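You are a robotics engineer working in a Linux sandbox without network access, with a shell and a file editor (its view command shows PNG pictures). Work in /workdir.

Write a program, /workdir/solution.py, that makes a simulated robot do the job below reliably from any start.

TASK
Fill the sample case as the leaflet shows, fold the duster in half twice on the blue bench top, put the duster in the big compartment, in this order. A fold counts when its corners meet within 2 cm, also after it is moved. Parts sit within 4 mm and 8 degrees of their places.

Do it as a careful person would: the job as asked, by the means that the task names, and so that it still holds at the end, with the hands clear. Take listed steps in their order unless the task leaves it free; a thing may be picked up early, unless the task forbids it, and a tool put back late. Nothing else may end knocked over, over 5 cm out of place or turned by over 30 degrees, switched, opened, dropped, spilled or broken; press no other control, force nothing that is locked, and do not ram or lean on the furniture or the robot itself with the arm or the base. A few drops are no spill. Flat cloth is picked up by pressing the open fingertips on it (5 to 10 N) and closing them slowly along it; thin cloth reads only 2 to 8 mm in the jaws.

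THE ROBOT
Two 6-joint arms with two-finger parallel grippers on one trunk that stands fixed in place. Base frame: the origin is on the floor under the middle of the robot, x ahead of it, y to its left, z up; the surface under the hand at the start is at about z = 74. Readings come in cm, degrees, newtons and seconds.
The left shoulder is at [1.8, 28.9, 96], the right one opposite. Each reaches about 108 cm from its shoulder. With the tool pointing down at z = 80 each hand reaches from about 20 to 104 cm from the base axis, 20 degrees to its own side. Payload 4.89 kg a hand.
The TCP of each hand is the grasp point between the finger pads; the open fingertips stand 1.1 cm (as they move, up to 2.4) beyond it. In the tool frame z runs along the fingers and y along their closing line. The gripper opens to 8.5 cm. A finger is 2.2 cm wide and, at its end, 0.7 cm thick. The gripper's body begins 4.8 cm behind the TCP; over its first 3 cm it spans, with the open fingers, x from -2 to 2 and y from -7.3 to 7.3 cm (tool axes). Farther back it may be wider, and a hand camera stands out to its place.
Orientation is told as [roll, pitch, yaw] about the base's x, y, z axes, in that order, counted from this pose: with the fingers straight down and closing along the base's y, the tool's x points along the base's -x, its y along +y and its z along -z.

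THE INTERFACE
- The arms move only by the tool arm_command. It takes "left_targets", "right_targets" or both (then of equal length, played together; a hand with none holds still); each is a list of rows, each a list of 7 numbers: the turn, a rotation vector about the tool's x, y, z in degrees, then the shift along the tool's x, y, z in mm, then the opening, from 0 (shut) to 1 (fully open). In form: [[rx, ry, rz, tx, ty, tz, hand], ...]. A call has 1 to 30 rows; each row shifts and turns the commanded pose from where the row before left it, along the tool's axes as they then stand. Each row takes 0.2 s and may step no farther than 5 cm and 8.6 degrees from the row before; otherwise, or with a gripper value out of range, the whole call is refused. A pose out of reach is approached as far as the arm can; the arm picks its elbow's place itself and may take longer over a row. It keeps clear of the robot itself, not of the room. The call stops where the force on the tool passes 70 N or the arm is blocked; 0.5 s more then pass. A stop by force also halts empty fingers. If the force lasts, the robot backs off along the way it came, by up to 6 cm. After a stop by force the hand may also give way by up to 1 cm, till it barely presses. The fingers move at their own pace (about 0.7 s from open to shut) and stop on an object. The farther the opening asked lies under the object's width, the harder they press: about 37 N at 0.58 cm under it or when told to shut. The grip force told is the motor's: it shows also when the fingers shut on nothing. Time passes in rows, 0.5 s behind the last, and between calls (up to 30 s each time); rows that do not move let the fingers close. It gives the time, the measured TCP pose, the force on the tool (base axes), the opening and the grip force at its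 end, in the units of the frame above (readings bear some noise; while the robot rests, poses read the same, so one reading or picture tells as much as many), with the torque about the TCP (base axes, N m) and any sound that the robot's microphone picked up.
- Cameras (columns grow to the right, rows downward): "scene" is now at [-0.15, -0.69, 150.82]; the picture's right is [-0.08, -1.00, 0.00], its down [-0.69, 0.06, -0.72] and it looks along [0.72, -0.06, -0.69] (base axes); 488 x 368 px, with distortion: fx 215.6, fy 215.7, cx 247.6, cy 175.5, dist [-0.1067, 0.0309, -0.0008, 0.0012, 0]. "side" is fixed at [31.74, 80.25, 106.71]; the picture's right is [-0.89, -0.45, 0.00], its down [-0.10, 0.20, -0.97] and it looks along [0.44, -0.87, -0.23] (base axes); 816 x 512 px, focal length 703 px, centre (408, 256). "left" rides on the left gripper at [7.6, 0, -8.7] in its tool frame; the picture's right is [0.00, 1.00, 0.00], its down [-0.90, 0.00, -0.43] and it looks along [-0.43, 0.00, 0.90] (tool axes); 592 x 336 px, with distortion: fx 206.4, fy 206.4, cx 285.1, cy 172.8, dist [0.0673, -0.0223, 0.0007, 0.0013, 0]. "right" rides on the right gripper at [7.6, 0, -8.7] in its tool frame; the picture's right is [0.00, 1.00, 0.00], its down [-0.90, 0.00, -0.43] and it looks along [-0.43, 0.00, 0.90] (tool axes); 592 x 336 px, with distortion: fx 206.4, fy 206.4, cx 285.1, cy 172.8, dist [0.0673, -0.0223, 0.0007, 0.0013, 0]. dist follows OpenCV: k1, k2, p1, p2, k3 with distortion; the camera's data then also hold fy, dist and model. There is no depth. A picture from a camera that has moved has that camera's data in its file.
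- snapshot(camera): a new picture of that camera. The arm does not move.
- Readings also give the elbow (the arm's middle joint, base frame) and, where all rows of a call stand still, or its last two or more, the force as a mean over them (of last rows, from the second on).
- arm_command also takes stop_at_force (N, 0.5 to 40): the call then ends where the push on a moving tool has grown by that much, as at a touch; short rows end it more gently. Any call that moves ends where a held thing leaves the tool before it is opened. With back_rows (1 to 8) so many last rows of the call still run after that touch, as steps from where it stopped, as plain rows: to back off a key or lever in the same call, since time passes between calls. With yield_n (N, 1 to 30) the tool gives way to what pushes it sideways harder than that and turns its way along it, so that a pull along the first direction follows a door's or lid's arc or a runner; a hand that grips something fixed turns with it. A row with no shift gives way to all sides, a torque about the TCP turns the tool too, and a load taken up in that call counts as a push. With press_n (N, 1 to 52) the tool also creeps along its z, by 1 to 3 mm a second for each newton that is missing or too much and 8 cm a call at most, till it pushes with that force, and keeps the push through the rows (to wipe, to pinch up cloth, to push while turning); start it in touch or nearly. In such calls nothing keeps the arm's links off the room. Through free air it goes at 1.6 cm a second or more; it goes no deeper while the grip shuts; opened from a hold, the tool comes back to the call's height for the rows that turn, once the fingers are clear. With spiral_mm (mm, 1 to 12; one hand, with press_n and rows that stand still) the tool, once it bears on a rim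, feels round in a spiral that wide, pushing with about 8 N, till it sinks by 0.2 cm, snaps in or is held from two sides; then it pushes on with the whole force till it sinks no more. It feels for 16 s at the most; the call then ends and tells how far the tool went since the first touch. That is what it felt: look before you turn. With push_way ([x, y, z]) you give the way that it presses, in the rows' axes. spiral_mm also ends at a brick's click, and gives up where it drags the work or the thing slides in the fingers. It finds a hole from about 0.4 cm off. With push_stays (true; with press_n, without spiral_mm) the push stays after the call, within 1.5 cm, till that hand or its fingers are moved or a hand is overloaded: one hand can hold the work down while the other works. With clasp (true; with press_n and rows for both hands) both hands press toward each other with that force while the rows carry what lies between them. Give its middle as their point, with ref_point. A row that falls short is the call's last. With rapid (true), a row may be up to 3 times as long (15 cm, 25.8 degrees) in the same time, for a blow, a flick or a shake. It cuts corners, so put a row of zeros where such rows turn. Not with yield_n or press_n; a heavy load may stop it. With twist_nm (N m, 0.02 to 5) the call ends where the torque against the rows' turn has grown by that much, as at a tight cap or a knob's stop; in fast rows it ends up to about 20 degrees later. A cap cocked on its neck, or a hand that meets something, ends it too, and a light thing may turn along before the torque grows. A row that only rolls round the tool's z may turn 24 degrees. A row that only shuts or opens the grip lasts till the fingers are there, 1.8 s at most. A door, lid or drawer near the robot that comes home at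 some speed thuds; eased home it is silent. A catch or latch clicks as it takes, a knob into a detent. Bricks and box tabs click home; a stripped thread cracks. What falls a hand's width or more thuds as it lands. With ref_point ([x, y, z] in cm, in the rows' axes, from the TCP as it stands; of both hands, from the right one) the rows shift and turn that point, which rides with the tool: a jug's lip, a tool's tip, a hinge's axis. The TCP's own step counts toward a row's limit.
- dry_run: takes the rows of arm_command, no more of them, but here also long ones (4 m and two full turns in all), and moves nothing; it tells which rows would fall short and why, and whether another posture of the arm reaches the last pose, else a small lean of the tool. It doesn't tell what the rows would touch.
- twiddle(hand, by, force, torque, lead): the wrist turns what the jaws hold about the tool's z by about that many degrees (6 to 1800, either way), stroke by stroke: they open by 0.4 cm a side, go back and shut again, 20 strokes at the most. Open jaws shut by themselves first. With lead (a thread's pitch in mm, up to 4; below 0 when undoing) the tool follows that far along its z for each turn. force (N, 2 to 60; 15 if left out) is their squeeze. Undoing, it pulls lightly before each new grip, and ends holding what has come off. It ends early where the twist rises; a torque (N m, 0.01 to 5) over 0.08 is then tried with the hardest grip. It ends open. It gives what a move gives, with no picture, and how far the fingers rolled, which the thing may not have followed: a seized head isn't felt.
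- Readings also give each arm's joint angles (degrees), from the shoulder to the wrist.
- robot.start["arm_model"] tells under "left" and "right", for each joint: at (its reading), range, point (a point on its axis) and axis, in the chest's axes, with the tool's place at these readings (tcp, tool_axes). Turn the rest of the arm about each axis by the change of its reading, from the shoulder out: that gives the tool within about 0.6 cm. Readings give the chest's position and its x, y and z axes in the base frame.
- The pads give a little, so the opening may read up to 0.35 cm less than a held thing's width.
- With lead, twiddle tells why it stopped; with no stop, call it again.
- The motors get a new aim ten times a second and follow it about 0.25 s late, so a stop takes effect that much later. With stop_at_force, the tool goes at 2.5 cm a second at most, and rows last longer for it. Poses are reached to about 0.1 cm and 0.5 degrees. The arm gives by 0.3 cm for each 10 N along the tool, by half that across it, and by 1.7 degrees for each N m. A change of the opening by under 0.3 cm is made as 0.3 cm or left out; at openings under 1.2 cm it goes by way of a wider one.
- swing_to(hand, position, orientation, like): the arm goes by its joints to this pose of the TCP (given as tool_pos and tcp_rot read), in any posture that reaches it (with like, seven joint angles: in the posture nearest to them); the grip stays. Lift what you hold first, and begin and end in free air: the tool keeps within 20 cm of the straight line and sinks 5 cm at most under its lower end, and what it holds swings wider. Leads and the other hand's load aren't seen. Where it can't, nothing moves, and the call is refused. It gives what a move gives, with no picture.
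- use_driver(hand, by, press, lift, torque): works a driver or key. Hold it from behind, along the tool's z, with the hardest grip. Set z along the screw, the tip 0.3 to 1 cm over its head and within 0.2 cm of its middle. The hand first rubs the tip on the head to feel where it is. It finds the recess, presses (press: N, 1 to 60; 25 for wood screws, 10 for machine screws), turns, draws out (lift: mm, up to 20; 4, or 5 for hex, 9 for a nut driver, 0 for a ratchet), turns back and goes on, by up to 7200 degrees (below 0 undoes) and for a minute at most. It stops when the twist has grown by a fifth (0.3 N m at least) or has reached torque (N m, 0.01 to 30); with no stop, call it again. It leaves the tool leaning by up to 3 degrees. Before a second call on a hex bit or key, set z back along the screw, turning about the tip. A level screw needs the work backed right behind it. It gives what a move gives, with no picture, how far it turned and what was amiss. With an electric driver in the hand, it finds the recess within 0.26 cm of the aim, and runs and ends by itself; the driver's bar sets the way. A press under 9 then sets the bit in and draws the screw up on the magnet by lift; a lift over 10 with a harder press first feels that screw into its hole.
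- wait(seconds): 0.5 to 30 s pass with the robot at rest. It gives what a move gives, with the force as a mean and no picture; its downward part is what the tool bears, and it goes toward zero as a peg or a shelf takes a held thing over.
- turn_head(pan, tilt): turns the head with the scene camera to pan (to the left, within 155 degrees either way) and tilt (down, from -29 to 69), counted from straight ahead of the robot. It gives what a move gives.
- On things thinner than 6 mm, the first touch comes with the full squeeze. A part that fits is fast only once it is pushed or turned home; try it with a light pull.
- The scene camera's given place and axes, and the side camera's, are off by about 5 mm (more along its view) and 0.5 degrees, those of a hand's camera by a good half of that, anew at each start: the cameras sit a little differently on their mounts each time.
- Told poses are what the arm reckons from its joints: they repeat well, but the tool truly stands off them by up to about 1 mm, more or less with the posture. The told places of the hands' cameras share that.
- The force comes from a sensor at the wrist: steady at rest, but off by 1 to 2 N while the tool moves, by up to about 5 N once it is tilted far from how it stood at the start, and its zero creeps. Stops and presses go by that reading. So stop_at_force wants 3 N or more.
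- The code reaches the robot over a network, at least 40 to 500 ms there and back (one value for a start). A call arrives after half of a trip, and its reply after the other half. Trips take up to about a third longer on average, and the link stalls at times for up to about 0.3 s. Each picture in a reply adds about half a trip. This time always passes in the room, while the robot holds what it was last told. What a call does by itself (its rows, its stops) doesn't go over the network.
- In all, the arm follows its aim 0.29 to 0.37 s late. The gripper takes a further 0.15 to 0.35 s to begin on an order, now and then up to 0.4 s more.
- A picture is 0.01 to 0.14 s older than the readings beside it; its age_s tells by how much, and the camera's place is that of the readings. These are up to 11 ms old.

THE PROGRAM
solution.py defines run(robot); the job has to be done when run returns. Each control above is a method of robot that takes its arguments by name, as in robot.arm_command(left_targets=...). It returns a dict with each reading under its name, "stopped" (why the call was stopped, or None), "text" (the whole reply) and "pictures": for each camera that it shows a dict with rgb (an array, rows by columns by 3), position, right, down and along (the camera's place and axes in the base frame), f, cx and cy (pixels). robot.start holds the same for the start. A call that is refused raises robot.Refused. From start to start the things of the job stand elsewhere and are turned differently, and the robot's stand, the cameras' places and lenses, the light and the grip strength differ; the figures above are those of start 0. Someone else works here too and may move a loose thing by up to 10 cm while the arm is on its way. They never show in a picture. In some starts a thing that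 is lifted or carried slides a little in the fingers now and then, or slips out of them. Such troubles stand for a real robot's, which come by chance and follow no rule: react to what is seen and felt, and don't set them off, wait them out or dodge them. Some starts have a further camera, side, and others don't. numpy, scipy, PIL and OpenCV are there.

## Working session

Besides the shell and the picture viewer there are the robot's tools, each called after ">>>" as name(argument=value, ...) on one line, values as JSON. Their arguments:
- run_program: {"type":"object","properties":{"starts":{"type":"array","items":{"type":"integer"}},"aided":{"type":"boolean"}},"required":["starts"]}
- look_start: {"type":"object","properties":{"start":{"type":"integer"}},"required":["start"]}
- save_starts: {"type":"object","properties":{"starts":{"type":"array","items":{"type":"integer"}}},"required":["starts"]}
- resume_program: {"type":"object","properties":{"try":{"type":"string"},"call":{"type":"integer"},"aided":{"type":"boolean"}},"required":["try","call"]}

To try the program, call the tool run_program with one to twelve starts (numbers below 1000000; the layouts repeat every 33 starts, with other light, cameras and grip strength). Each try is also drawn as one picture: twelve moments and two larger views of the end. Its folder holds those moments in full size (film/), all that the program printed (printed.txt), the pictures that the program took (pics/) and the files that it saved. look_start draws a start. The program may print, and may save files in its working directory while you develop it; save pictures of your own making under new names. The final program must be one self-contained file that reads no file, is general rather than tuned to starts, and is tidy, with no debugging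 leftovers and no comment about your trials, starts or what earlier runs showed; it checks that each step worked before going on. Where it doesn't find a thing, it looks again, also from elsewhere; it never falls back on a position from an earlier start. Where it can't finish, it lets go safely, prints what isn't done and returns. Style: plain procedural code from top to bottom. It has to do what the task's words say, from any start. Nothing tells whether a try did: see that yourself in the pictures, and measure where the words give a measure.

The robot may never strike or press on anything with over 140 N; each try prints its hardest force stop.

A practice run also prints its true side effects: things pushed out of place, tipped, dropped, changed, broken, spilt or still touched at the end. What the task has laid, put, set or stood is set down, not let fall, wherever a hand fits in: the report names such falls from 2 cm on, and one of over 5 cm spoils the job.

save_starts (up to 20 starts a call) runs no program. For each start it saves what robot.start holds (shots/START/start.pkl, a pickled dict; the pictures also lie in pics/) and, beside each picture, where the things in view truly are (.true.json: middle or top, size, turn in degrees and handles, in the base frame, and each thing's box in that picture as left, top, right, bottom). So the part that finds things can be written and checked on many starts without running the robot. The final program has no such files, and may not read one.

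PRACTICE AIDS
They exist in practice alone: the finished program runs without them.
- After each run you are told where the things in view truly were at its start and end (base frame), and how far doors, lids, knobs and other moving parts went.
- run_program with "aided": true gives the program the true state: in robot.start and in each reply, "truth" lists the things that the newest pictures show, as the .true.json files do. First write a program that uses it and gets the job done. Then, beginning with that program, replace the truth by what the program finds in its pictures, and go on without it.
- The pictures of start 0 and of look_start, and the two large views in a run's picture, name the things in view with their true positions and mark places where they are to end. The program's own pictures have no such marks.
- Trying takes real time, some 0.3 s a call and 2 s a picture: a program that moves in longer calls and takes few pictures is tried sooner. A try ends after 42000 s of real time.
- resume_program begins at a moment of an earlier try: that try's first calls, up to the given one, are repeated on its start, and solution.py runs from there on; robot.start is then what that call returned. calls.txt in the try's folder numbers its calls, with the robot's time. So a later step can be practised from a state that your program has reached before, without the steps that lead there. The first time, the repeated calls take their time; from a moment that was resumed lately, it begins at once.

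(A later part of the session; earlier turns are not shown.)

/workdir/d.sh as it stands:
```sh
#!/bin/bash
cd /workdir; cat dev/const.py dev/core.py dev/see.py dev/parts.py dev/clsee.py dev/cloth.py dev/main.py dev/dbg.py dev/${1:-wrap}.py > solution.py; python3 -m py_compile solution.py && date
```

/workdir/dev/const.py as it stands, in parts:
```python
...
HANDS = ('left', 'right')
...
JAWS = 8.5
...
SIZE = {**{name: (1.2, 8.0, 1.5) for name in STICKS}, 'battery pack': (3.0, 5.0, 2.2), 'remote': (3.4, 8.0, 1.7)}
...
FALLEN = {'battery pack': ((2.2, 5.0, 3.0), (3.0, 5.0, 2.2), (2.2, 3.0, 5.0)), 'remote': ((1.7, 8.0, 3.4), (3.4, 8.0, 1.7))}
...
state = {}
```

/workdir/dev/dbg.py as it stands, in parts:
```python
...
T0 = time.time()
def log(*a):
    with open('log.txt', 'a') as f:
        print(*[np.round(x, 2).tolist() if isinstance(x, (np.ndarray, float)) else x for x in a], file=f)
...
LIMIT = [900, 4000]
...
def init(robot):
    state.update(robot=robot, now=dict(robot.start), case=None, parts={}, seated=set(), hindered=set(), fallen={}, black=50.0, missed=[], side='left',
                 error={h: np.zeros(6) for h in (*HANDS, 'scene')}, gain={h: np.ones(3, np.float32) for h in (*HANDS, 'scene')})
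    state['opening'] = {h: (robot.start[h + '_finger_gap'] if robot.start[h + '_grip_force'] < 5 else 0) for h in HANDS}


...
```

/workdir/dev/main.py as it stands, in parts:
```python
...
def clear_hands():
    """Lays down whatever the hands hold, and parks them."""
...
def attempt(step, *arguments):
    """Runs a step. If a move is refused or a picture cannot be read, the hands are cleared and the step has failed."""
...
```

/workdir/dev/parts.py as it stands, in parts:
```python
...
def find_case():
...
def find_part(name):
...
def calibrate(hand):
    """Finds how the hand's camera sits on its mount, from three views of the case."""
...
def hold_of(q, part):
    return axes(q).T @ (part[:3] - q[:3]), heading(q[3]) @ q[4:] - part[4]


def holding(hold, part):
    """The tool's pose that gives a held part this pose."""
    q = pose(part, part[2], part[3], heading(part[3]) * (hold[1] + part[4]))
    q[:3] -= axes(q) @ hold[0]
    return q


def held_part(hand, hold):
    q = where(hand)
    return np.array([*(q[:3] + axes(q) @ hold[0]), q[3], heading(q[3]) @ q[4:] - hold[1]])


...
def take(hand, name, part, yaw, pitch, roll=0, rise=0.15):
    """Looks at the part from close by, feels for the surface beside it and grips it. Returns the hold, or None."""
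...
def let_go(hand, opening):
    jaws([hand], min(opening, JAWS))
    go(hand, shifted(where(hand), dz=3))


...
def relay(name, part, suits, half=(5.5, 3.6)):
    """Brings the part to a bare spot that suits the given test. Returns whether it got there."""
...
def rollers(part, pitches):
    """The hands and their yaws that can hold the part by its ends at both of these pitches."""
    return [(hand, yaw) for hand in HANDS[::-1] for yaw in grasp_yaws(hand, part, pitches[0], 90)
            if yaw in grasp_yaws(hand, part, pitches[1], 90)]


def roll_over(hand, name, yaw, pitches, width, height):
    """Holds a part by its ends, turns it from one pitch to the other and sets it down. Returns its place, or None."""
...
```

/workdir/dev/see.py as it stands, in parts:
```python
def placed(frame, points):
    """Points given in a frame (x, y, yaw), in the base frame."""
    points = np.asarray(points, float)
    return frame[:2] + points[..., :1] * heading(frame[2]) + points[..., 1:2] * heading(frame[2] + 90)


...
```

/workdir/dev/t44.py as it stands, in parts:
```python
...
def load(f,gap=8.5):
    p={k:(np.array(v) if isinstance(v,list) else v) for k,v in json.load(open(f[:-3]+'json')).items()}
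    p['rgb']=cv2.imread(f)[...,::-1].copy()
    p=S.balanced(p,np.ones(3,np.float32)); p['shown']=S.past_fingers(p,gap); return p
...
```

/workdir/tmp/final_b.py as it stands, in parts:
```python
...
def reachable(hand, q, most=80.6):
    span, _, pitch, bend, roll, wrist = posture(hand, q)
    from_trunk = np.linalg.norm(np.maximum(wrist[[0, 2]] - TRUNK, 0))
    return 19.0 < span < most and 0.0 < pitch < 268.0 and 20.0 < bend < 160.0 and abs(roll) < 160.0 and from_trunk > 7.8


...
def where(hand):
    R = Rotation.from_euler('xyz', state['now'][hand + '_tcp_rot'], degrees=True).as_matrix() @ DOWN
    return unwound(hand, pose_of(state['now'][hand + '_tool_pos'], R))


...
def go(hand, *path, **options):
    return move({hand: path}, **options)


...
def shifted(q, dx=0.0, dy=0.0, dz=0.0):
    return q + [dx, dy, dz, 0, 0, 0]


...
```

```bash
cd /workdir && cat > dev/wrap5.py <<'E'

def fit(outline, folds): pass
def tell(name):
    for t in state['now'].get('truth') or []:
        if name.split()[0] in t['name']: log('   TRUE', {k: v for k, v in t.items() if k not in ('box', 'name')})
def spoil(name, rolls, onto):
    log('== SPOIL', name, rolls, onto, state['now']['time_s'])
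    pitches = (-45, 35)
    ok = lambda spot: all(rollers(spot + [dx, 0, 0, 0, 0], pitches) for dx in (0, -2, 2))
    if not any(relay(name, find_part(name), ok, (7.0, 6.0)) for _ in range(2)): return
    width, length, height = SIZE[name]
    for k in range(rolls):
        hand, yaw = rollers(state['parts'][name], pitches)[0]
        if onto is not None and k == rolls - 1:
            hold = take(hand, name, state['parts'][name], yaw, -45, rise=0.4)
            if hold is None: break
            middle = held_part(hand, hold) + [0, 0, height / 2, 0, 0]
            hold = hold_of(where(hand), middle)
            xy = placed(state['case'], onto)
            goals = [np.array([*xy, 78.2, middle[3] + t, 80]) for t in (0, 30, -30, 60, -60, 90, -90)]
            goals = [g for g in goals if reachable(hand, holding(hold, g))] or [middle + [0, 0, 2, 0, 80]]
            go(hand, shifted(where(hand), dz=8), holding(hold, goals[0] + [0, 0, 5, 0, 0]), holding(hold, goals[0]))
            let_go(hand, JAWS)
        else:
            part = roll_over(hand, name, yaw, pitches, width, height)
            if part is None: break
            width, height = height, width
            state['parts'][name] = part
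            if name in FALLEN: state['fallen'][name] = (width, length, height)
    state['parts'].pop(name, None); state['fallen'].pop(name, None)
    log('== SPOILT', state['now']['time_s'])
_look = look
def look(camera):
    p = _look(camera)
    if state.get('watch'): tell(state['watch'])
    return p
def run(robot):
    LIMIT[:] = (700, 3300)
    init(robot)
    mode = int(round(robot.start['left_tool_pos'][0] * 100)) % 3
    plan = [[('battery pack', 1, None), ('remote', 1, (-4, -6))],
            [('remote', 2, None), ('battery pack', 1, (-4, -8))],
            [('battery pack', 1, (0, 10)), ('remote', 1, None), ('green', 1, None)]][mode]
    try:
        find_case()
        for hand in HANDS: calibrate(hand)
        for name, rolls, onto in plan:
            state['watch'] = name
            attempt(spoil, name, rolls, onto)
            for _ in range(8):
                part = find_part(name)
                if part is None: break
                if attempt(put_in, name, part):
                    state['seated'].add(name); break
            log('== RESULT', name, name in state['seated'], state['now']['time_s'], int(time.time() - T0))
        clear_hands()
    except OutOfTime:
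        log('out of time')
E
./d.sh wrap5; python3 - <<'E'
import pickle,glob
for f in sorted(glob.glob('/workdir/shots/*/start.pkl'),key=lambda f:int(f.split('/')[-2]))[:20]:
    s=pickle.load(open(f,'rb')); print(f.split('/')[-2],int(round(s['left_tool_pos'][0]*100))%3,end='; ')
E
```

```text
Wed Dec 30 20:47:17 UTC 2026
0 2; 1 2; 2 2; 3 1; 4 1; 5 1; 6 2; 7 0; 8 0; 9 2; 10 1; 11 0; 12 1; 13 1; 14 1; 15 0; 16 2; 17 1; 18 0; 19 2; 
```

>>> run_program(starts=[1,3,7,8,9,10], aided=true)

```text
start 1: the program ran to its end; ended at 703 s after 344 calls; force stops 0; side effects: none; picture: runs/026_start1/film.png
truly, at the start (base frame, cm): sample case middle [77.6, 3.5, 75.1], turned 176.0 degrees; neon sample middle [106.2, -37.5, 74.8], turned -39.0 degrees; neon sample middle [78.2, -33.3, 74.8], turned -77.0 degrees; neon sample middle [69.3, -25.0, 74.8], turned 166.0 degrees; neon sample middle [81.8, -22.6, 74.8], turned 151.0 degrees; neon sample middle [67.6, -36.5, 74.8], turned -81.0 degrees; neon sample middle [63.5, -21.5, 74.8], turned -4.0 degrees; neon sample middle [74.1, -21.3, 74.8], turned 178.0 degrees; neon sample middle [99.1, -30.0, 74.8], turned -103.0 degrees; remote middle [94.3, -20.1, 74.8], turned 164.0 degrees; battery pack middle [90.4, -39.3, 75.1], turned 70.0 degrees; duster middle [82.9, 30.2, 75.7], its own corners [[76.9, 37.6, 76.3], [81.6, 33.3, 74.1], [95.3, 25.2, 74.1], [80.9, 38.0, 76.2]], 27% lying open; blue bench top top [94.0, 10.0, 74.0], turned -90.0 degrees; big compartment top [82.1, 9.2, 74.5], turned 176.0 degrees
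truly, at the end (base frame, cm): sample case middle [77.6, 3.5, 75.1], turned 176.0 degrees; neon sample middle [106.2, -37.5, 74.8], turned -39.0 degrees; neon sample middle [78.2, -33.3, 74.8], turned -77.0 degrees; neon sample middle [69.3, -25.0, 74.8], turned 166.0 degrees; neon sample middle [72.2, -44.4, 74.8], turned 89.0 degrees; neon sample middle [67.6, -36.5, 74.8], turned -81.0 degrees; neon sample middle [63.5, -21.5, 74.8], turned -4.0 degrees; neon sample middle [74.1, -21.3, 74.8], turned 178.0 degrees; neon sample middle [99.1, -30.0, 74.8], turned -103.0 degrees; remote middle [67.7, 5.4, 75.3], turned -5.0 degrees; battery pack middle [76.4, -6.3, 76.4], turned -73.0 degrees; duster middle [82.9, 30.2, 75.7], its own corners [[76.9, 37.6, 76.3], [81.6, 33.3, 74.1], [95.3, 25.2, 74.1], [80.9, 38.0, 76.2]], 27% lying open; blue bench top top [94.0, 10.0, 74.0], turned -90.0 degrees; big compartment top [82.0, 9.2, 74.5], turned 176.0 degrees

start 3: the program ran to its end; ended at 201 s after 100 calls; force stops 0; side effects: none; picture: runs/026_start3/film.png
truly, at the start (base frame, cm): sample case middle [83.3, 12.6, 75.1], turned -93.0 degrees; neon sample middle [85.8, -15.9, 74.8], turned -173.0 degrees; neon sample middle [70.5, -18.9, 74.8], turned 154.0 degrees; neon sample middle [64.4, -6.1, 74.8], turned -92.0 degrees; neon sample middle [83.0, -24.7, 74.8], turned -101.0 degrees; neon sample middle [67.6, -30.8, 74.8], turned 65.0 degrees; neon sample middle [71.5, -39.5, 74.8], turned 4.0 degrees; neon sample middle [74.0, -8.4, 74.8], turned -96.0 degrees; neon sample middle [78.2, -28.4, 74.8], turned -88.0 degrees; remote middle [93.4, -17.0, 74.8], turned 14.0 degrees; battery pack middle [88.1, -32.9, 75.1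], turned 134.0 degrees; duster middle [77.5, 35.8, 75.7], its own corners [[72.0, 44.6, 74.7], [77.5, 39.4, 74.1], [86.7, 32.3, 74.1], [81.7, 45.0, 74.3]], 25% lying open; blue bench top top [94.0, 20.0, 74.0], turned -90.0 degrees; big compartment top [77.5, 16.9, 74.5], turned -93.0 degrees
truly, at the end (base frame, cm): sample case middle [83.2, 12.6, 75.1], turned -93.0 degrees; neon sample middle [85.8, -15.9, 74.8], turned -173.0 degrees; neon sample middle [70.5, -18.9, 74.8], turned 154.0 degrees; neon sample middle [64.4, -6.1, 74.8], turned -92.0 degrees; neon sample middle [83.0, -24.7, 74.8], turned -101.0 degrees; neon sample middle [67.6, -30.8, 74.8], turned 65.0 degrees; neon sample middle [71.5, -39.5, 74.8], turned 4.0 degrees; neon sample middle [74.0, -8.4, 74.8], turned -96.0 degrees; neon sample middle [78.2, -28.4, 74.8], turned -88.0 degrees; remote middle [86.3, -42.9, 74.8], turned 90.0 degrees; battery pack middle [72.1, 3.1, 75.6], turned 87.0 degrees; duster middle [77.5, 35.8, 75.7], its own corners [[72.0, 44.6, 74.7], [77.5, 39.4, 74.1], [86.7, 32.3, 74.1], [81.7, 45.0, 74.3]], 25% lying open; blue bench top top [94.0, 20.0, 74.0], turned -90.0 degrees; big compartment top [77.4, 16.9, 74.5], turned -93.0 degrees; marker middle [70.1, -79.8, 74.8], turned 5.0 degrees; torch middle [70.0, -87.0, 75.2], turned -6.0 degrees

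start 7: the program ran to its end; ended at 202 s after 86 calls; force stops 0; side effects: none; picture: runs/026_start7/film.png
truly, at the start (base frame, cm): sample case middle [80.0, -8.9, 75.1], turned 107.0 degrees; neon sample middle [96.4, -42.1, 74.8], turned -30.0 degrees; neon sample middle [62.4, -32.9, 74.8], turned 162.0 degrees; neon sample middle [88.6, -55.9, 74.8], turned 107.0 degrees; neon sample middle [70.6, -40.1, 74.8], turned -109.0 degrees; neon sample middle [79.6, -45.7, 74.8], turned -98.0 degrees; neon sample middle [89.6, -41.1, 74.8], turned -164.0 degrees; neon sample middle [78.7, -52.9, 74.8], turned 11.0 degrees; neon sample middle [68.1, -55.3, 74.8], turned -171.0 degrees; remote middle [81.8, -35.6, 74.8], turned -4.0 degrees; battery pack middle [69.9, -46.4, 75.1], turned -44.0 degrees; duster middle [81.5, 26.0, 75.7], its own corners [[75.8, 35.0, 76.0], [80.5, 27.7, 74.1], [90.8, 21.4, 74.7], [82.2, 34.7, 74.1]], 24% lying open; blue bench top top [94.0, 0.0, 74.0], turned -90.0 degrees; big compartment top [86.9, -11.0, 74.5], turned 107.0 degrees
truly, at the end (base frame, cm): sample case middle [80.0, -8.9, 75.1], turned 107.0 degrees; neon sample middle [96.4, -42.1, 74.8], turned -30.0 degrees; neon sample middle [62.4, -32.9, 74.8], turned 162.0 degrees; neon sample middle [88.6, -55.9, 74.8], turned 107.0 degrees; neon sample middle [70.6, -40.1, 74.8], turned -109.0 degrees; neon sample middle [79.6, -45.7, 74.8], turned -98.0 degrees; neon sample middle [89.6, -41.1, 74.8], turned -164.0 degrees; neon sample middle [78.7, -52.9, 74.8], turned 11.0 degrees; neon sample middle [68.1, -55.3, 74.8], turned -171.0 degrees; remote middle [81.8, -35.6, 74.8], turned -4.0 degrees; battery pack middle [70.0,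 13.3, 75.5], turned 132.0 degrees; duster middle [81.5, 26.0, 75.7], its own corners [[75.8, 35.0, 76.0], [80.5, 27.7, 74.1], [90.8, 21.4, 74.7], [82.2, 34.7, 74.1]], 24% lying open; blue bench top top [94.0, 0.0, 74.0], turned -90.0 degrees; big compartment top [86.9, -11.0, 74.5], turned 107.0 degrees

start 8: the program ran to its end; ended at 246 s after 132 calls; force stops 0; side effects: none; picture: runs/026_start8/film.png
truly, at the start (base frame, cm): sample case middle [79.2, -2.4, 75.1], turned 7.0 degrees; neon sample middle [71.1, -49.6, 74.8], turned -83.0 degrees; neon sample middle [67.8, -36.2, 74.8], turned 76.0 degrees; neon sample middle [68.9, -26.3, 74.8], turned -85.0 degrees; neon sample middle [84.6, -30.9, 74.8], turned 6.0 degrees; neon sample middle [72.0, -41.1, 74.8], turned -102.0 degrees; neon sample middle [92.9, -46.0, 74.8], turned -71.0 degrees; neon sample middle [83.0, -42.5, 74.8], turned 57.0 degrees; neon sample middle [77.6, -32.8, 74.8], turned -113.0 degrees; remote middle [92.5, -25.5, 74.8], turned 105.0 degrees; battery pack middle [83.9, -50.3, 75.1], turned 43.0 degrees; duster middle [79.2, 26.8, 75.8], its own corners [[70.8, 33.6, 75.2], [78.2, 31.3, 74.1], [86.0, 28.4, 74.1], [72.0, 32.1, 75.5]], 19% lying open; blue bench top top [94.0, 5.0, 74.0], turned -90.0 degrees; big compartment top [76.0, -8.9, 74.5], turned 7.0 degrees
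truly, at the end (base frame, cm): sample case middle [79.2, -2.5, 75.1], turned 7.0 degrees; neon sample middle [71.1, -49.6, 74.8], turned -83.0 degrees; neon sample middle [67.8, -36.2, 74.8], turned 76.0 degrees; neon sample middle [68.9, -26.3, 74.8], turned -85.0 degrees; neon sample middle [84.6, -30.9, 74.8], turned 6.0 degrees; neon sample middle [72.0, -41.1, 74.8], turned -102.0 degrees; neon sample middle [92.9, -46.0, 74.8], turned -71.0 degrees; neon sample middle [83.0, -42.5, 74.8], turned 57.0 degrees; neon sample middle [77.6, -32.8, 74.8], turned -113.0 degrees; remote middle [89.2, -2.6, 75.3], turned -173.0 degrees; battery pack middle [90.5, -11.8, 75.6], turned -173.0 degrees; duster middle [79.2, 26.8, 75.8], its own corners [[70.8, 33.6, 75.2], [78.2, 31.3, 74.1], [86.0, 28.4, 74.1], [72.0, 32.1, 75.5]], 19% lying open; blue bench top top [94.0, 5.0, 74.0], turned -90.0 degrees; big compartment top [76.0, -9.0, 74.5], turned 7.0 degrees

start 9: the program ran to its end; ended at 491 s after 253 calls; force stops 0; side effects: none; picture: runs/026_start9/film.png
truly, at the start (base frame, cm): sample case middle [82.2, 0.7, 75.1], turned -91.0 degrees; neon sample middle [75.7, -24.8, 74.8], turned 7.0 degrees; neon sample middle [66.3, -45.3, 74.8], turned 176.0 degrees; neon sample middle [75.2, -40.6, 74.8], turned -144.0 degrees; neon sample middle [61.9, -50.4, 74.8], turned 179.0 degrees; neon sample middle [80.1, -49.2, 74.8], turned 79.0 degrees; neon sample middle [65.2, -24.2, 74.8], turned 57.0 degrees; neon sample middle [94.0, -47.8, 74.8], turned 108.0 degrees; neon sample middle [67.5, -32.6, 74.8], turned -106.0 degrees; remote middle [96.4, -31.5, 74.8], turned 67.0 degrees; battery pack middle [88.5, -19.8, 75.1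], turned -175.0 degrees; duster middle [82.9, 25.2, 75.7], its own corners [[76.9, 32.6, 76.3], [81.6, 28.3, 74.1], [95.3, 20.2, 74.1], [80.9, 33.0, 76.2]], 27% lying open; blue bench top top [94.0, 5.0, 74.0], turned -90.0 degrees; big compartment top [76.2, 4.8, 74.5], turned -91.0 degrees
truly, at the end (base frame, cm): sample case middle [82.1, 0.7, 75.1], turned -90.0 degrees; neon sample middle [75.7, -24.8, 74.8], turned 7.0 degrees; neon sample middle [66.3, -45.3, 74.8], turned 176.0 degrees; neon sample middle [75.2, -40.6, 74.8], turned -144.0 degrees; neon sample middle [92.4, 2.3, 75.3], turned 90.0 degrees; neon sample middle [80.1, -49.2, 74.8], turned 79.0 degrees; neon sample middle [65.2, -24.2, 74.8], turned 57.0 degrees; neon sample middle [94.0, -47.8, 74.8], turned 108.0 degrees; neon sample middle [63.6, -37.7, 74.8], turned -108.0 degrees; remote middle [96.4, -31.5, 74.8], turned 67.0 degrees; battery pack middle [91.9, -2.6, 76.4], turned -95.0 degrees; duster middle [82.9, 25.2, 75.7], its own corners [[76.9, 32.6, 76.3], [81.6, 28.3, 74.1], [95.3, 20.2, 74.1], [80.9, 33.0, 76.2]], 27% lying open; blue bench top top [94.0, 5.0, 74.0], turned -90.0 degrees; big compartment top [76.2, 4.7, 74.5], turned -90.0 degrees

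start 10: the program ran to its end; ended at 394 s after 185 calls; force stops 0; side effects: none; picture: runs/026_start10/film.png
truly, at the start (base frame, cm): sample case middle [86.1, -5.6, 75.1], turned -87.0 degrees; neon sample middle [81.1, -37.0, 74.8], turned 3.0 degrees; neon sample middle [74.5, -29.3, 74.8], turned 143.0 degrees; neon sample middle [105.0, -43.7, 74.8], turned 102.0 degrees; neon sample middle [80.2, -46.9, 74.8], turned 172.0 degrees; neon sample middle [96.2, -49.7, 74.8], turned -110.0 degrees; neon sample middle [86.3, -38.8, 74.8], turned -169.0 degrees; neon sample middle [86.7, -26.7, 74.8], turned -49.0 degrees; neon sample middle [68.8, -43.1, 74.8], turned -159.0 degrees; remote middle [96.3, -30.4, 74.8], turned -8.0 degrees; battery pack middle [88.8, -55.8, 75.1], turned 116.0 degrees; duster middle [87.9, 20.2, 75.7], its own corners [[81.9, 27.6, 76.3], [86.6, 23.4, 74.1], [100.3, 15.3, 74.1], [85.9, 28.0, 76.2]], 27% lying open; blue bench top top [99.0, 0.0, 74.0], turned -90.0 degrees; big compartment top [80.0, -1.9, 74.5], turned -87.0 degrees
truly, at the end (base frame, cm): sample case middle [86.1, -5.6, 75.1], turned -87.0 degrees; neon sample middle [81.1, -37.0, 74.8], turned 3.0 degrees; neon sample middle [74.5, -29.3, 74.8], turned 143.0 degrees; neon sample middle [105.0, -43.7, 74.8], turned 102.0 degrees; neon sample middle [80.2, -46.9, 74.8], turned 172.0 degrees; neon sample middle [96.2, -49.7, 74.8], turned -110.0 degrees; neon sample middle [86.3, -38.8, 74.8], turned -169.0 degrees; neon sample middle [86.7, -26.7, 74.8], turned -49.0 degrees; neon sample middle [68.8, -43.1, 74.8], turned -159.0 degrees; remote middle [85.3, -15.7, 75.3], turned 93.0 degrees; battery pack middle [78.2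, 1.9, 75.6], turned -102.0 degrees; duster middle [87.9, 20.2, 75.7], its own corners [[81.9, 27.6, 76.3], [86.6, 23.4, 74.1], [100.3, 15.3, 74.1], [85.9, 28.0, 76.2]], 27% lying open; blue bench top top [99.0, 0.0, 74.0], turned -90.0 degrees; big compartment top [79.9, -1.9, 74.5], turned -87.0 degrees
```

```bash
cd /workdir; for s in 1 3; do echo "=== $s"; grep -v '^   case' runs/026_start$s/log.txt | sed -e "s/'size'.*'turn'/turn/" | cut -c1-230 | awk '!(/TRUE/ && $0==p){print} /TRUE/{p=$0}' | head -120; done
```

```text
=== 1
   spot case [77.52, 3.38, 175.27] 0.74 1.0
calibrate left 3 [77.68, 3.59, 175.61] [0.08, 0.12, -0.0, -0.18, 0.09, 0.01] 1.0
calibrate right 3 [77.72, 3.48, 175.42] [0.06, 0.21, 0.14, 0.04, 0.02, -0.09] 1.0
== SPOIL battery pack 1 (0, 10) 40.1
   TRUE {'centre': [90.4, -39.3, 75.1], 'size': [3.0, 5.0, 2.2], 'yaw': 70.0, 'tilt': 0, 'foot_top_z': [74.0, 76.2]}
   relay ('right', np.float64(340.34757727453746), 0, 0) [80.0, -42.55, 74.0, 0.0, 0.0]
   seen [90.5, -39.43, 74.0, 160.25, 0.02] for [90.11, -39.31, 74.0, 160.35, -0.0] {}
   touch 0.0
   gap 3.0
   TRUE {'centre': [80.0, -42.4, 75.1], 'size': [3.0, 5.0, 2.2], 'yaw': 90.0, 'tilt': 0, 'foot_top_z': [74.0, 76.2]}
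   seen [80.05, -42.56, 74.0, -0.06, 0.01] for [80.0, -42.55, 74.0, 0.0, 0.0] {}
   touch 0.03
   gap 5.0
== SPOILT 84.8
   TRUE {'centre': [76.7, -3.9, 76.4], 'size': [3.0, 5.0, 2.2], 'yaw': -77.0, 'tilt': 180, 'foot_top_z': [75.3, 77.5]}
battery pack [109.59, -61.34, 74.0, 90.72, 0.0] #56 117.1
   relay ('right', np.float64(120.72327154528274), -35, -24) [68.0, -42.59, 74.0, 0.0, 0.0]
   seen None for [109.59, -61.34, 74.0, 90.72, 0.0] {}
battery pack [109.43, -61.38, 74.0, 91.07, 0.0] #74 163.0
   relay ('right', np.float64(121.07192176454417), -35, -24) [68.0, -42.61, 74.0, 0.0, 0.0]
   seen None for [109.43, -61.38, 74.0, 91.07, 0.0] {}
battery pack [109.46, -61.43, 74.0, 91.09, 0.0] #92 211.6
   relay ('right', np.float64(121.09399841078343), -35, -24) [68.0, -42.62, 74.0, 0.0, 0.0]
   seen None for [109.46, -61.43, 74.0, 91.09, 0.0] {}
battery pack [78.23, 7.5, 74.5, 181.06, 0.01] #98 230.5
   relay ('right', np.float64(361.05723007917845), 0, 0) [86.0, -26.59, 74.0, 60.0, 0.0]
   seen [68.71, 14.14, 74.5, 84.19, 0.0] for [78.23, 7.5, 74.5, 181.06, 0.01] {'battery pack': (3.0, 5.0, 2.2)}
battery pack [68.71, 14.14, 74.5, 84.19, 0.0] #102 239.6
   relay ('left', np.float64(264.1906442615725), 0, 0) [72.0, 43.46, 74.0, 30.0, 0.0]
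   seen [68.67, 15.55, 74.5, 88.1, 0.0] for [68.71, 14.14, 74.5, 84.19, 0.0] {'battery pack': (2.2, 3.0, 5.0)}
battery pack [68.67, 15.55, 74.5, 88.1, 0.0] #107 253.0
   relay ('left', np.float64(268.09891237078136), 0, 0) [72.0, 43.43, 74.0, 30.0, 0.0]
   seen None for [68.67, 15.55, 74.5, 88.1, 0.0] {}
battery pack [84.04, 5.45, 74.5, 177.71, 0.02] #128 308.5
   relay ('left', np.float64(357.7085656364934), 0, 0) [68.0, 27.39, 74.0, 0.0, 0.0]
   seen None for [84.04, 5.45, 74.5, 177.71, 0.02] {}
battery pack [109.47, -61.45, 74.0, 91.72, 0.0] #148 360.3
   relay ('right', np.float64(121.72099168150332), -35, -24) [68.0, -42.61, 74.0, 0.0, 0.0]
   seen None for [109.47, -61.45, 74.0, 91.72, 0.0] {}
== RESULT battery pack False 373.3 952
== SPOIL remote 1 None 373.3
   TRUE {'centre': [94.3, -20.1, 74.8], 'size': [3.4, 8.0, 1.7], 'yaw': 164.0, 'tilt': 0, 'foot_top_z': [74.0, 75.7]}
   relay ('right', np.float64(253.5048302939204), -5, 0) [72.0, -44.57, 74.0, 0.0, 0.0]
   seen [94.37, -20.21, 73.99, 73.55, 0.06] for [94.23, -20.3, 74.0, 73.5, 0.01] {}
   touch 0.02
   gap 3.4
   TRUE {'centre': [72.0, -44.5, 74.8], 'size': [3.4, 8.0, 1.7], 'yaw': -90.0, 'tilt': 0, 'foot_top_z': [74.0, 75.7]}
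   seen [72.02, -44.66, 73.98, 179.42, -0.01] for [72.0, -44.57, 74.0, 0.0, 0.0] {}
   touch 0.03
   gap 8.0
== SPOILT 424.8
   TRUE {'centre': [72.1, -44.1, 75.7], 'size': [3.4, 8.0, 1.7], 'yaw': 90.0, 'tilt': 90, 'foot_top_z': [74.0, 77.4]}
remote [72.25, -44.23, 74.0, 0.55, 0.0] #180 428.4
   relay ('right', np.float64(0.547004769843835), 0, 0) [86.0, -42.58, 74.0, 0.0, 0.0]
   seen [72.19, -44.25, 74.0, 0.02, 0.0] for [72.25, -44.23, 74.0, 0.55, 0.0] {'remote': (1.7, 8.0, 3.4)}
   touch -0.01
   gap 1.68
   TRUE {'centre': [85.9, -42.5, 75.7], 'size': [3.4, 8.0, 1.7], 'yaw': 33.0, 'tilt': 90, 'foot_top_z': [74.0, 77.4]}
   seen [86.02, -42.62, 74.0, 0.35, 0.0] for [86.0, -42.58, 74.0, 0.0, 0.0] {'remote': (1.7, 8.0, 3.4)}
   touch 0.02
   gap 8.0
   rolled remote (1.7, 8.0, 3.4) right 270.0 [86.02, -42.62, 74.0, 0.04, 0.0]
   TRUE {'centre': [85.9, -42.6, 74.8], 'size': [3.4, 8.0, 1.7], 'yaw': 90.0, 'tilt': 180, 'foot_top_z': [74.0, 75.7]}
   seen [86.03, -42.76, 74.0, 0.61, 0.0] for [86.02, -42.62, 74.0, 0.04, 0.0] {'remote': (3.4, 8.0, 1.7)}
   touch -0.01
   gap 8.0
   rolled remote (3.4, 8.0, 1.7) right 270.04 [86.03, -42.76, 74.0, 0.48, 0.0]
   TRUE {'centre': [86.0, -42.2, 75.7], 'size': [3.4, 8.0, 1.7], 'yaw': -89.0, 'tilt': 90, 'foot_top_z': [74.0, 77.4]}
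   seen [86.12, -42.12, 74.0, -1.02, 0.0] for [86.03, -42.76, 74.0, 0.48, 0.0] {'remote': (1.7, 8.0, 3.4)}
   touch 0.01
   gap 8.04
   rolled remote (1.7, 8.0, 3.4) right 270.48 [86.12, -42.12, 74.0, -1.0, 0.0]
   TRUE {'centre': [86.1, -42.3, 74.8], 'size': [3.4, 8.0, 1.7], 'yaw': -90.0, 'tilt': 0, 'foot_top_z': [74.0, 75.7]}
   seen [86.17, -42.58, 73.99, 179.75, -0.0] for [86.12, -42.12, 74.0, -1.0, 0.0] {}
   rolled remote (3.4, 8.0, 1.7) right 269.0 None
remote [86.17, -42.58, 73.99, 179.75, -0.0] #230 522.0
   way ('right', 0) (np.float64(445.4165835033403), 9.0)
   seen [85.89, -42.44, 74.02, 179.65, -0.29] for [86.17, -42.58, 73.99, 179.75, -0.0] {}
   touch -0.0
   gap 3.4
   TRUE {'centre': [68.1, 7.3, 77.9], 'size': [3.4, 8.0, 1.7], 'yaw': -5.0, 'tilt': 1, 'foot_top_z': [77.0, 78.8]}
   in hand [0.14, -0.03, -0.29] [0.05, -2.45] 0.87 0.54
   entry [-0.05, -0.04]
   dipped [-0.01, -0.01] [0.7, -0.7, 0.4]
   half [0.2, -0.1, 0.2]
   depth 0.73 0.05 [-0.3, 0.2, 0.5]
   outcome in
   TRUE {'centre': [67.7, 5.4, 75.3], 'size': [3.4, 8.0, 1.7], 'yaw': -5.0, 'tilt': 0, 'foot_top_z': [74.5, 76.2]}
   check 0.97 [-0.02, -0.08] -0.32
== RESULT remote True 551.4 1449
== SPOIL green 1 None 551.4
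   relay ('right', np.float64(60.290722905860626), 0, 0) [72.0, -44.55, 74.0, 0.0, 0.0]
   seen [81.88, -22.67, 73.99, 60.44, -0.04] for [81.84, -22.52, 74.0, 60.29, -0.0] {}
   touch 0.03
   gap 1.16
   seen [72.13, -44.62, 73.99, 0.37, 0.01] for [72.0, -44.55, 74.0, 0.0, 0.0] {}
   touch 0.02
   gap 7.64
== SPOILT 593.0
green [72.18, -44.4, 74.0, 0.52, -0.0] #275 596.9
   way ('right', 0) (np.float64(445.4560757769462), 9.0)
   seen [72.19, -44.52, 73.99, 0.36, -0.05] for [72.18, -44.4, 74.0, 0.52, -0.0] {}
   touch 0.01
   gap 1.16
   in hand [-0.07, 0.08, -0.07] [0.09, 0.31] 0.88 0.76
   entry [0.16, -0.14]
   dipped [0.13, -0.08] [0.2, -0.6, 2.4]
   in hand [0.05, -0.02, 0.08] [0.02, 1.91] 0.73 0.75
   entry [0.12, -0.26]
   dipped [0.09, -0.25] [0.1, -0.4, 2.2]
   in hand [0.02, 0.0, 0.0] [-0.1, 0.95] 0.83 0.74
   entry [0.15, -0.33]
   dipped [0.18, -0.27] [0.3, -0.3, 3.9]
   in hand [-0.01, 0.02, -0.02] [-0.11, 0.43] 0.83 0.75
   entry [0.12, -0.35]
   dipped [0.1, -0.29] [-0.1, -0.4, 2.0]
   outcome held
   spot case [77.67, 3.5, 175.33] 0.7 0.95
green [72.27, -44.13, 74.0, 179.04, -0.0] #310 648.9
   way ('right', 0) (np.float64(445.327487366689), 9.0)
=== 3
   spot case [82.86, 12.78, 267.02] 0.78 1.0
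calibrate left 3 [83.22, 12.7, 267.06] [0.02, -0.17, -0.0, 0.03, 0.05, -0.06] 1.0
calibrate right 2 [83.2, 12.63, 267.05] [-0.11, 0.09, 0.31, -0.06, -0.18, -0.09] 1.0
== SPOIL remote 2 None 34.3
   TRUE {'centre': [93.4, -17.0, 74.8], 'size': [3.4, 8.0, 1.7], 'yaw': 14.0, 'tilt': 0, 'foot_top_z': [74.0, 75.7]}
   relay ('right', np.float64(95.06916382828092), 0, 0) [86.0, -43.39, 74.0, 0.0, 0.0]
   seen [93.39, -17.01, 74.0, 104.25, -0.02] for [92.34, -16.83, 74.0, 95.07, 0.0] {}
   relay ('right', np.float64(119.2512733286479), -10, 0) [86.0, -43.39, 74.0, 0.0, 0.0]
   seen [93.42, -16.97, 73.98, 104.09, -0.14] for [93.39, -17.01, 74.0, 104.25, -0.02] {}
   touch 0.01
   gap 3.39
   TRUE {'centre': [86.2, -43.4, 74.8], 'size': [3.4, 8.0, 1.7], 'yaw': -89.0, 'tilt': 0, 'foot_top_z': [74.0, 75.7]}
   seen [86.22, -43.42, 73.97, 0.82, -0.03] for [86.0, -43.39, 74.0, 0.0, 0.0] {}
   touch -0.01
   gap 8.01
   TRUE {'centre': [86.2, -42.9, 75.7], 'size': [3.4, 8.0, 1.7], 'yaw': 91.0, 'tilt': 90, 'foot_top_z': [74.0, 77.4]}
   seen [86.21, -42.87, 74.0, 0.87, 0.0] for [86.22, -43.42, 74.0, 0.38, 0.0] {'remote': (1.7, 8.0, 3.4)}
   touch -0.02
   gap 8.01
== SPOILT 121.2
   TRUE {'centre': [86.3, -42.9, 74.8], 'size': [3.4, 8.0, 1.7], 'yaw': 90.0, 'tilt': 180, 'foot_top_z': [74.0, 75.7]}
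remote [86.2, -42.75, 74.0, 1.34, 0.0] #60 125.0
   relay ('right', np.float64(1.339744855986994), 0, 0) None
remote [86.2, -42.75, 74.0, 1.34, 0.0] #62 129.4
   relay ('right', np.float64(1.339744855986994), 0, 0) None
remote [86.2, -42.75, 74.0, 1.34, 0.0] #64 133.2
   relay ('right', np.float64(1.339744855986994), 0, 0) None
remote [86.2, -42.75, 74.0, 1.34, 0.0] #66 137.2
   relay ('right', np.float64(1.339744855986994), 0, 0) None
remote [86.2, -42.75, 74.0, 1.34, 0.0] #68 141.2
   relay ('right', np.float64(1.339744855986994), 0, 0) None
remote [86.2, -42.75, 74.0, 1.34, 0.0] #70 145.0
   relay ('right', np.float64(1.339744855986994), 0, 0) None
remote [86.2, -42.75, 74.0, 1.34, 0.0] #72 148.8
   relay ('right', np.float64(1.339744855986994), 0, 0) None
remote [86.2, -42.75, 74.0, 1.34, 0.0] #74 152.6
   relay ('right', np.float64(1.339744855986994), 0, 0) None
== RESULT remote False 156.4 427
== SPOIL battery pack 1 (-4, -8) 156.4
   TRUE {'centre': [88.1, -32.9, 75.1], 'size': [3.0, 5.0, 2.2], 'yaw': 134.0, 'tilt': 0, 'foot_top_z': [74.0, 76.2]}
   relay ('right', np.float64(44.34783109377196), 0, 0) None
   relay ('right', np.float64(44.05687528722003), 0, 0) None
battery pack [87.94, -32.51, 74.0, 44.41, 0.0] #80 164.7
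   way ('right', 0) (np.float64(357.0543818625453), 9.0)
   seen [88.08, -32.8, 74.0, 44.03, -0.01] for [87.94, -32.51, 74.0, 44.41, 0.0] {'remote': (3.4, 8.0, 1.7)}
   touch -0.02
   gap 3.0
   TRUE {'centre': [73.8, 3.2, 78.5], 'size': [3.0, 5.0, 2.2], 'yaw': 87.0, 'tilt': 0, 'foot_top_z': [77.4, 79.6]}
   in hand [0.13, 0.13, -0.11] [-0.02, -0.01] 1.0 0.78
   entry [0.03, -0.02]
   dipped [0.02, -0.02] [0.3, -0.1, -0.2]
   half [2.2, -0.4, -0.7]
   depth 0.83 0.09 [1.5, -0.4, 0.6]
   outcome in
   TRUE {'centre': [72.1, 3.1, 75.6], 'size': [3.0, 5.0, 2.2], 'yaw': 87.0, 'tilt': 0, 'foot_top_z': [74.5, 76.7]}
   check 1.0 [-0.07, -0.03] 0.44
== RESULT battery pack True 196.7 538
```

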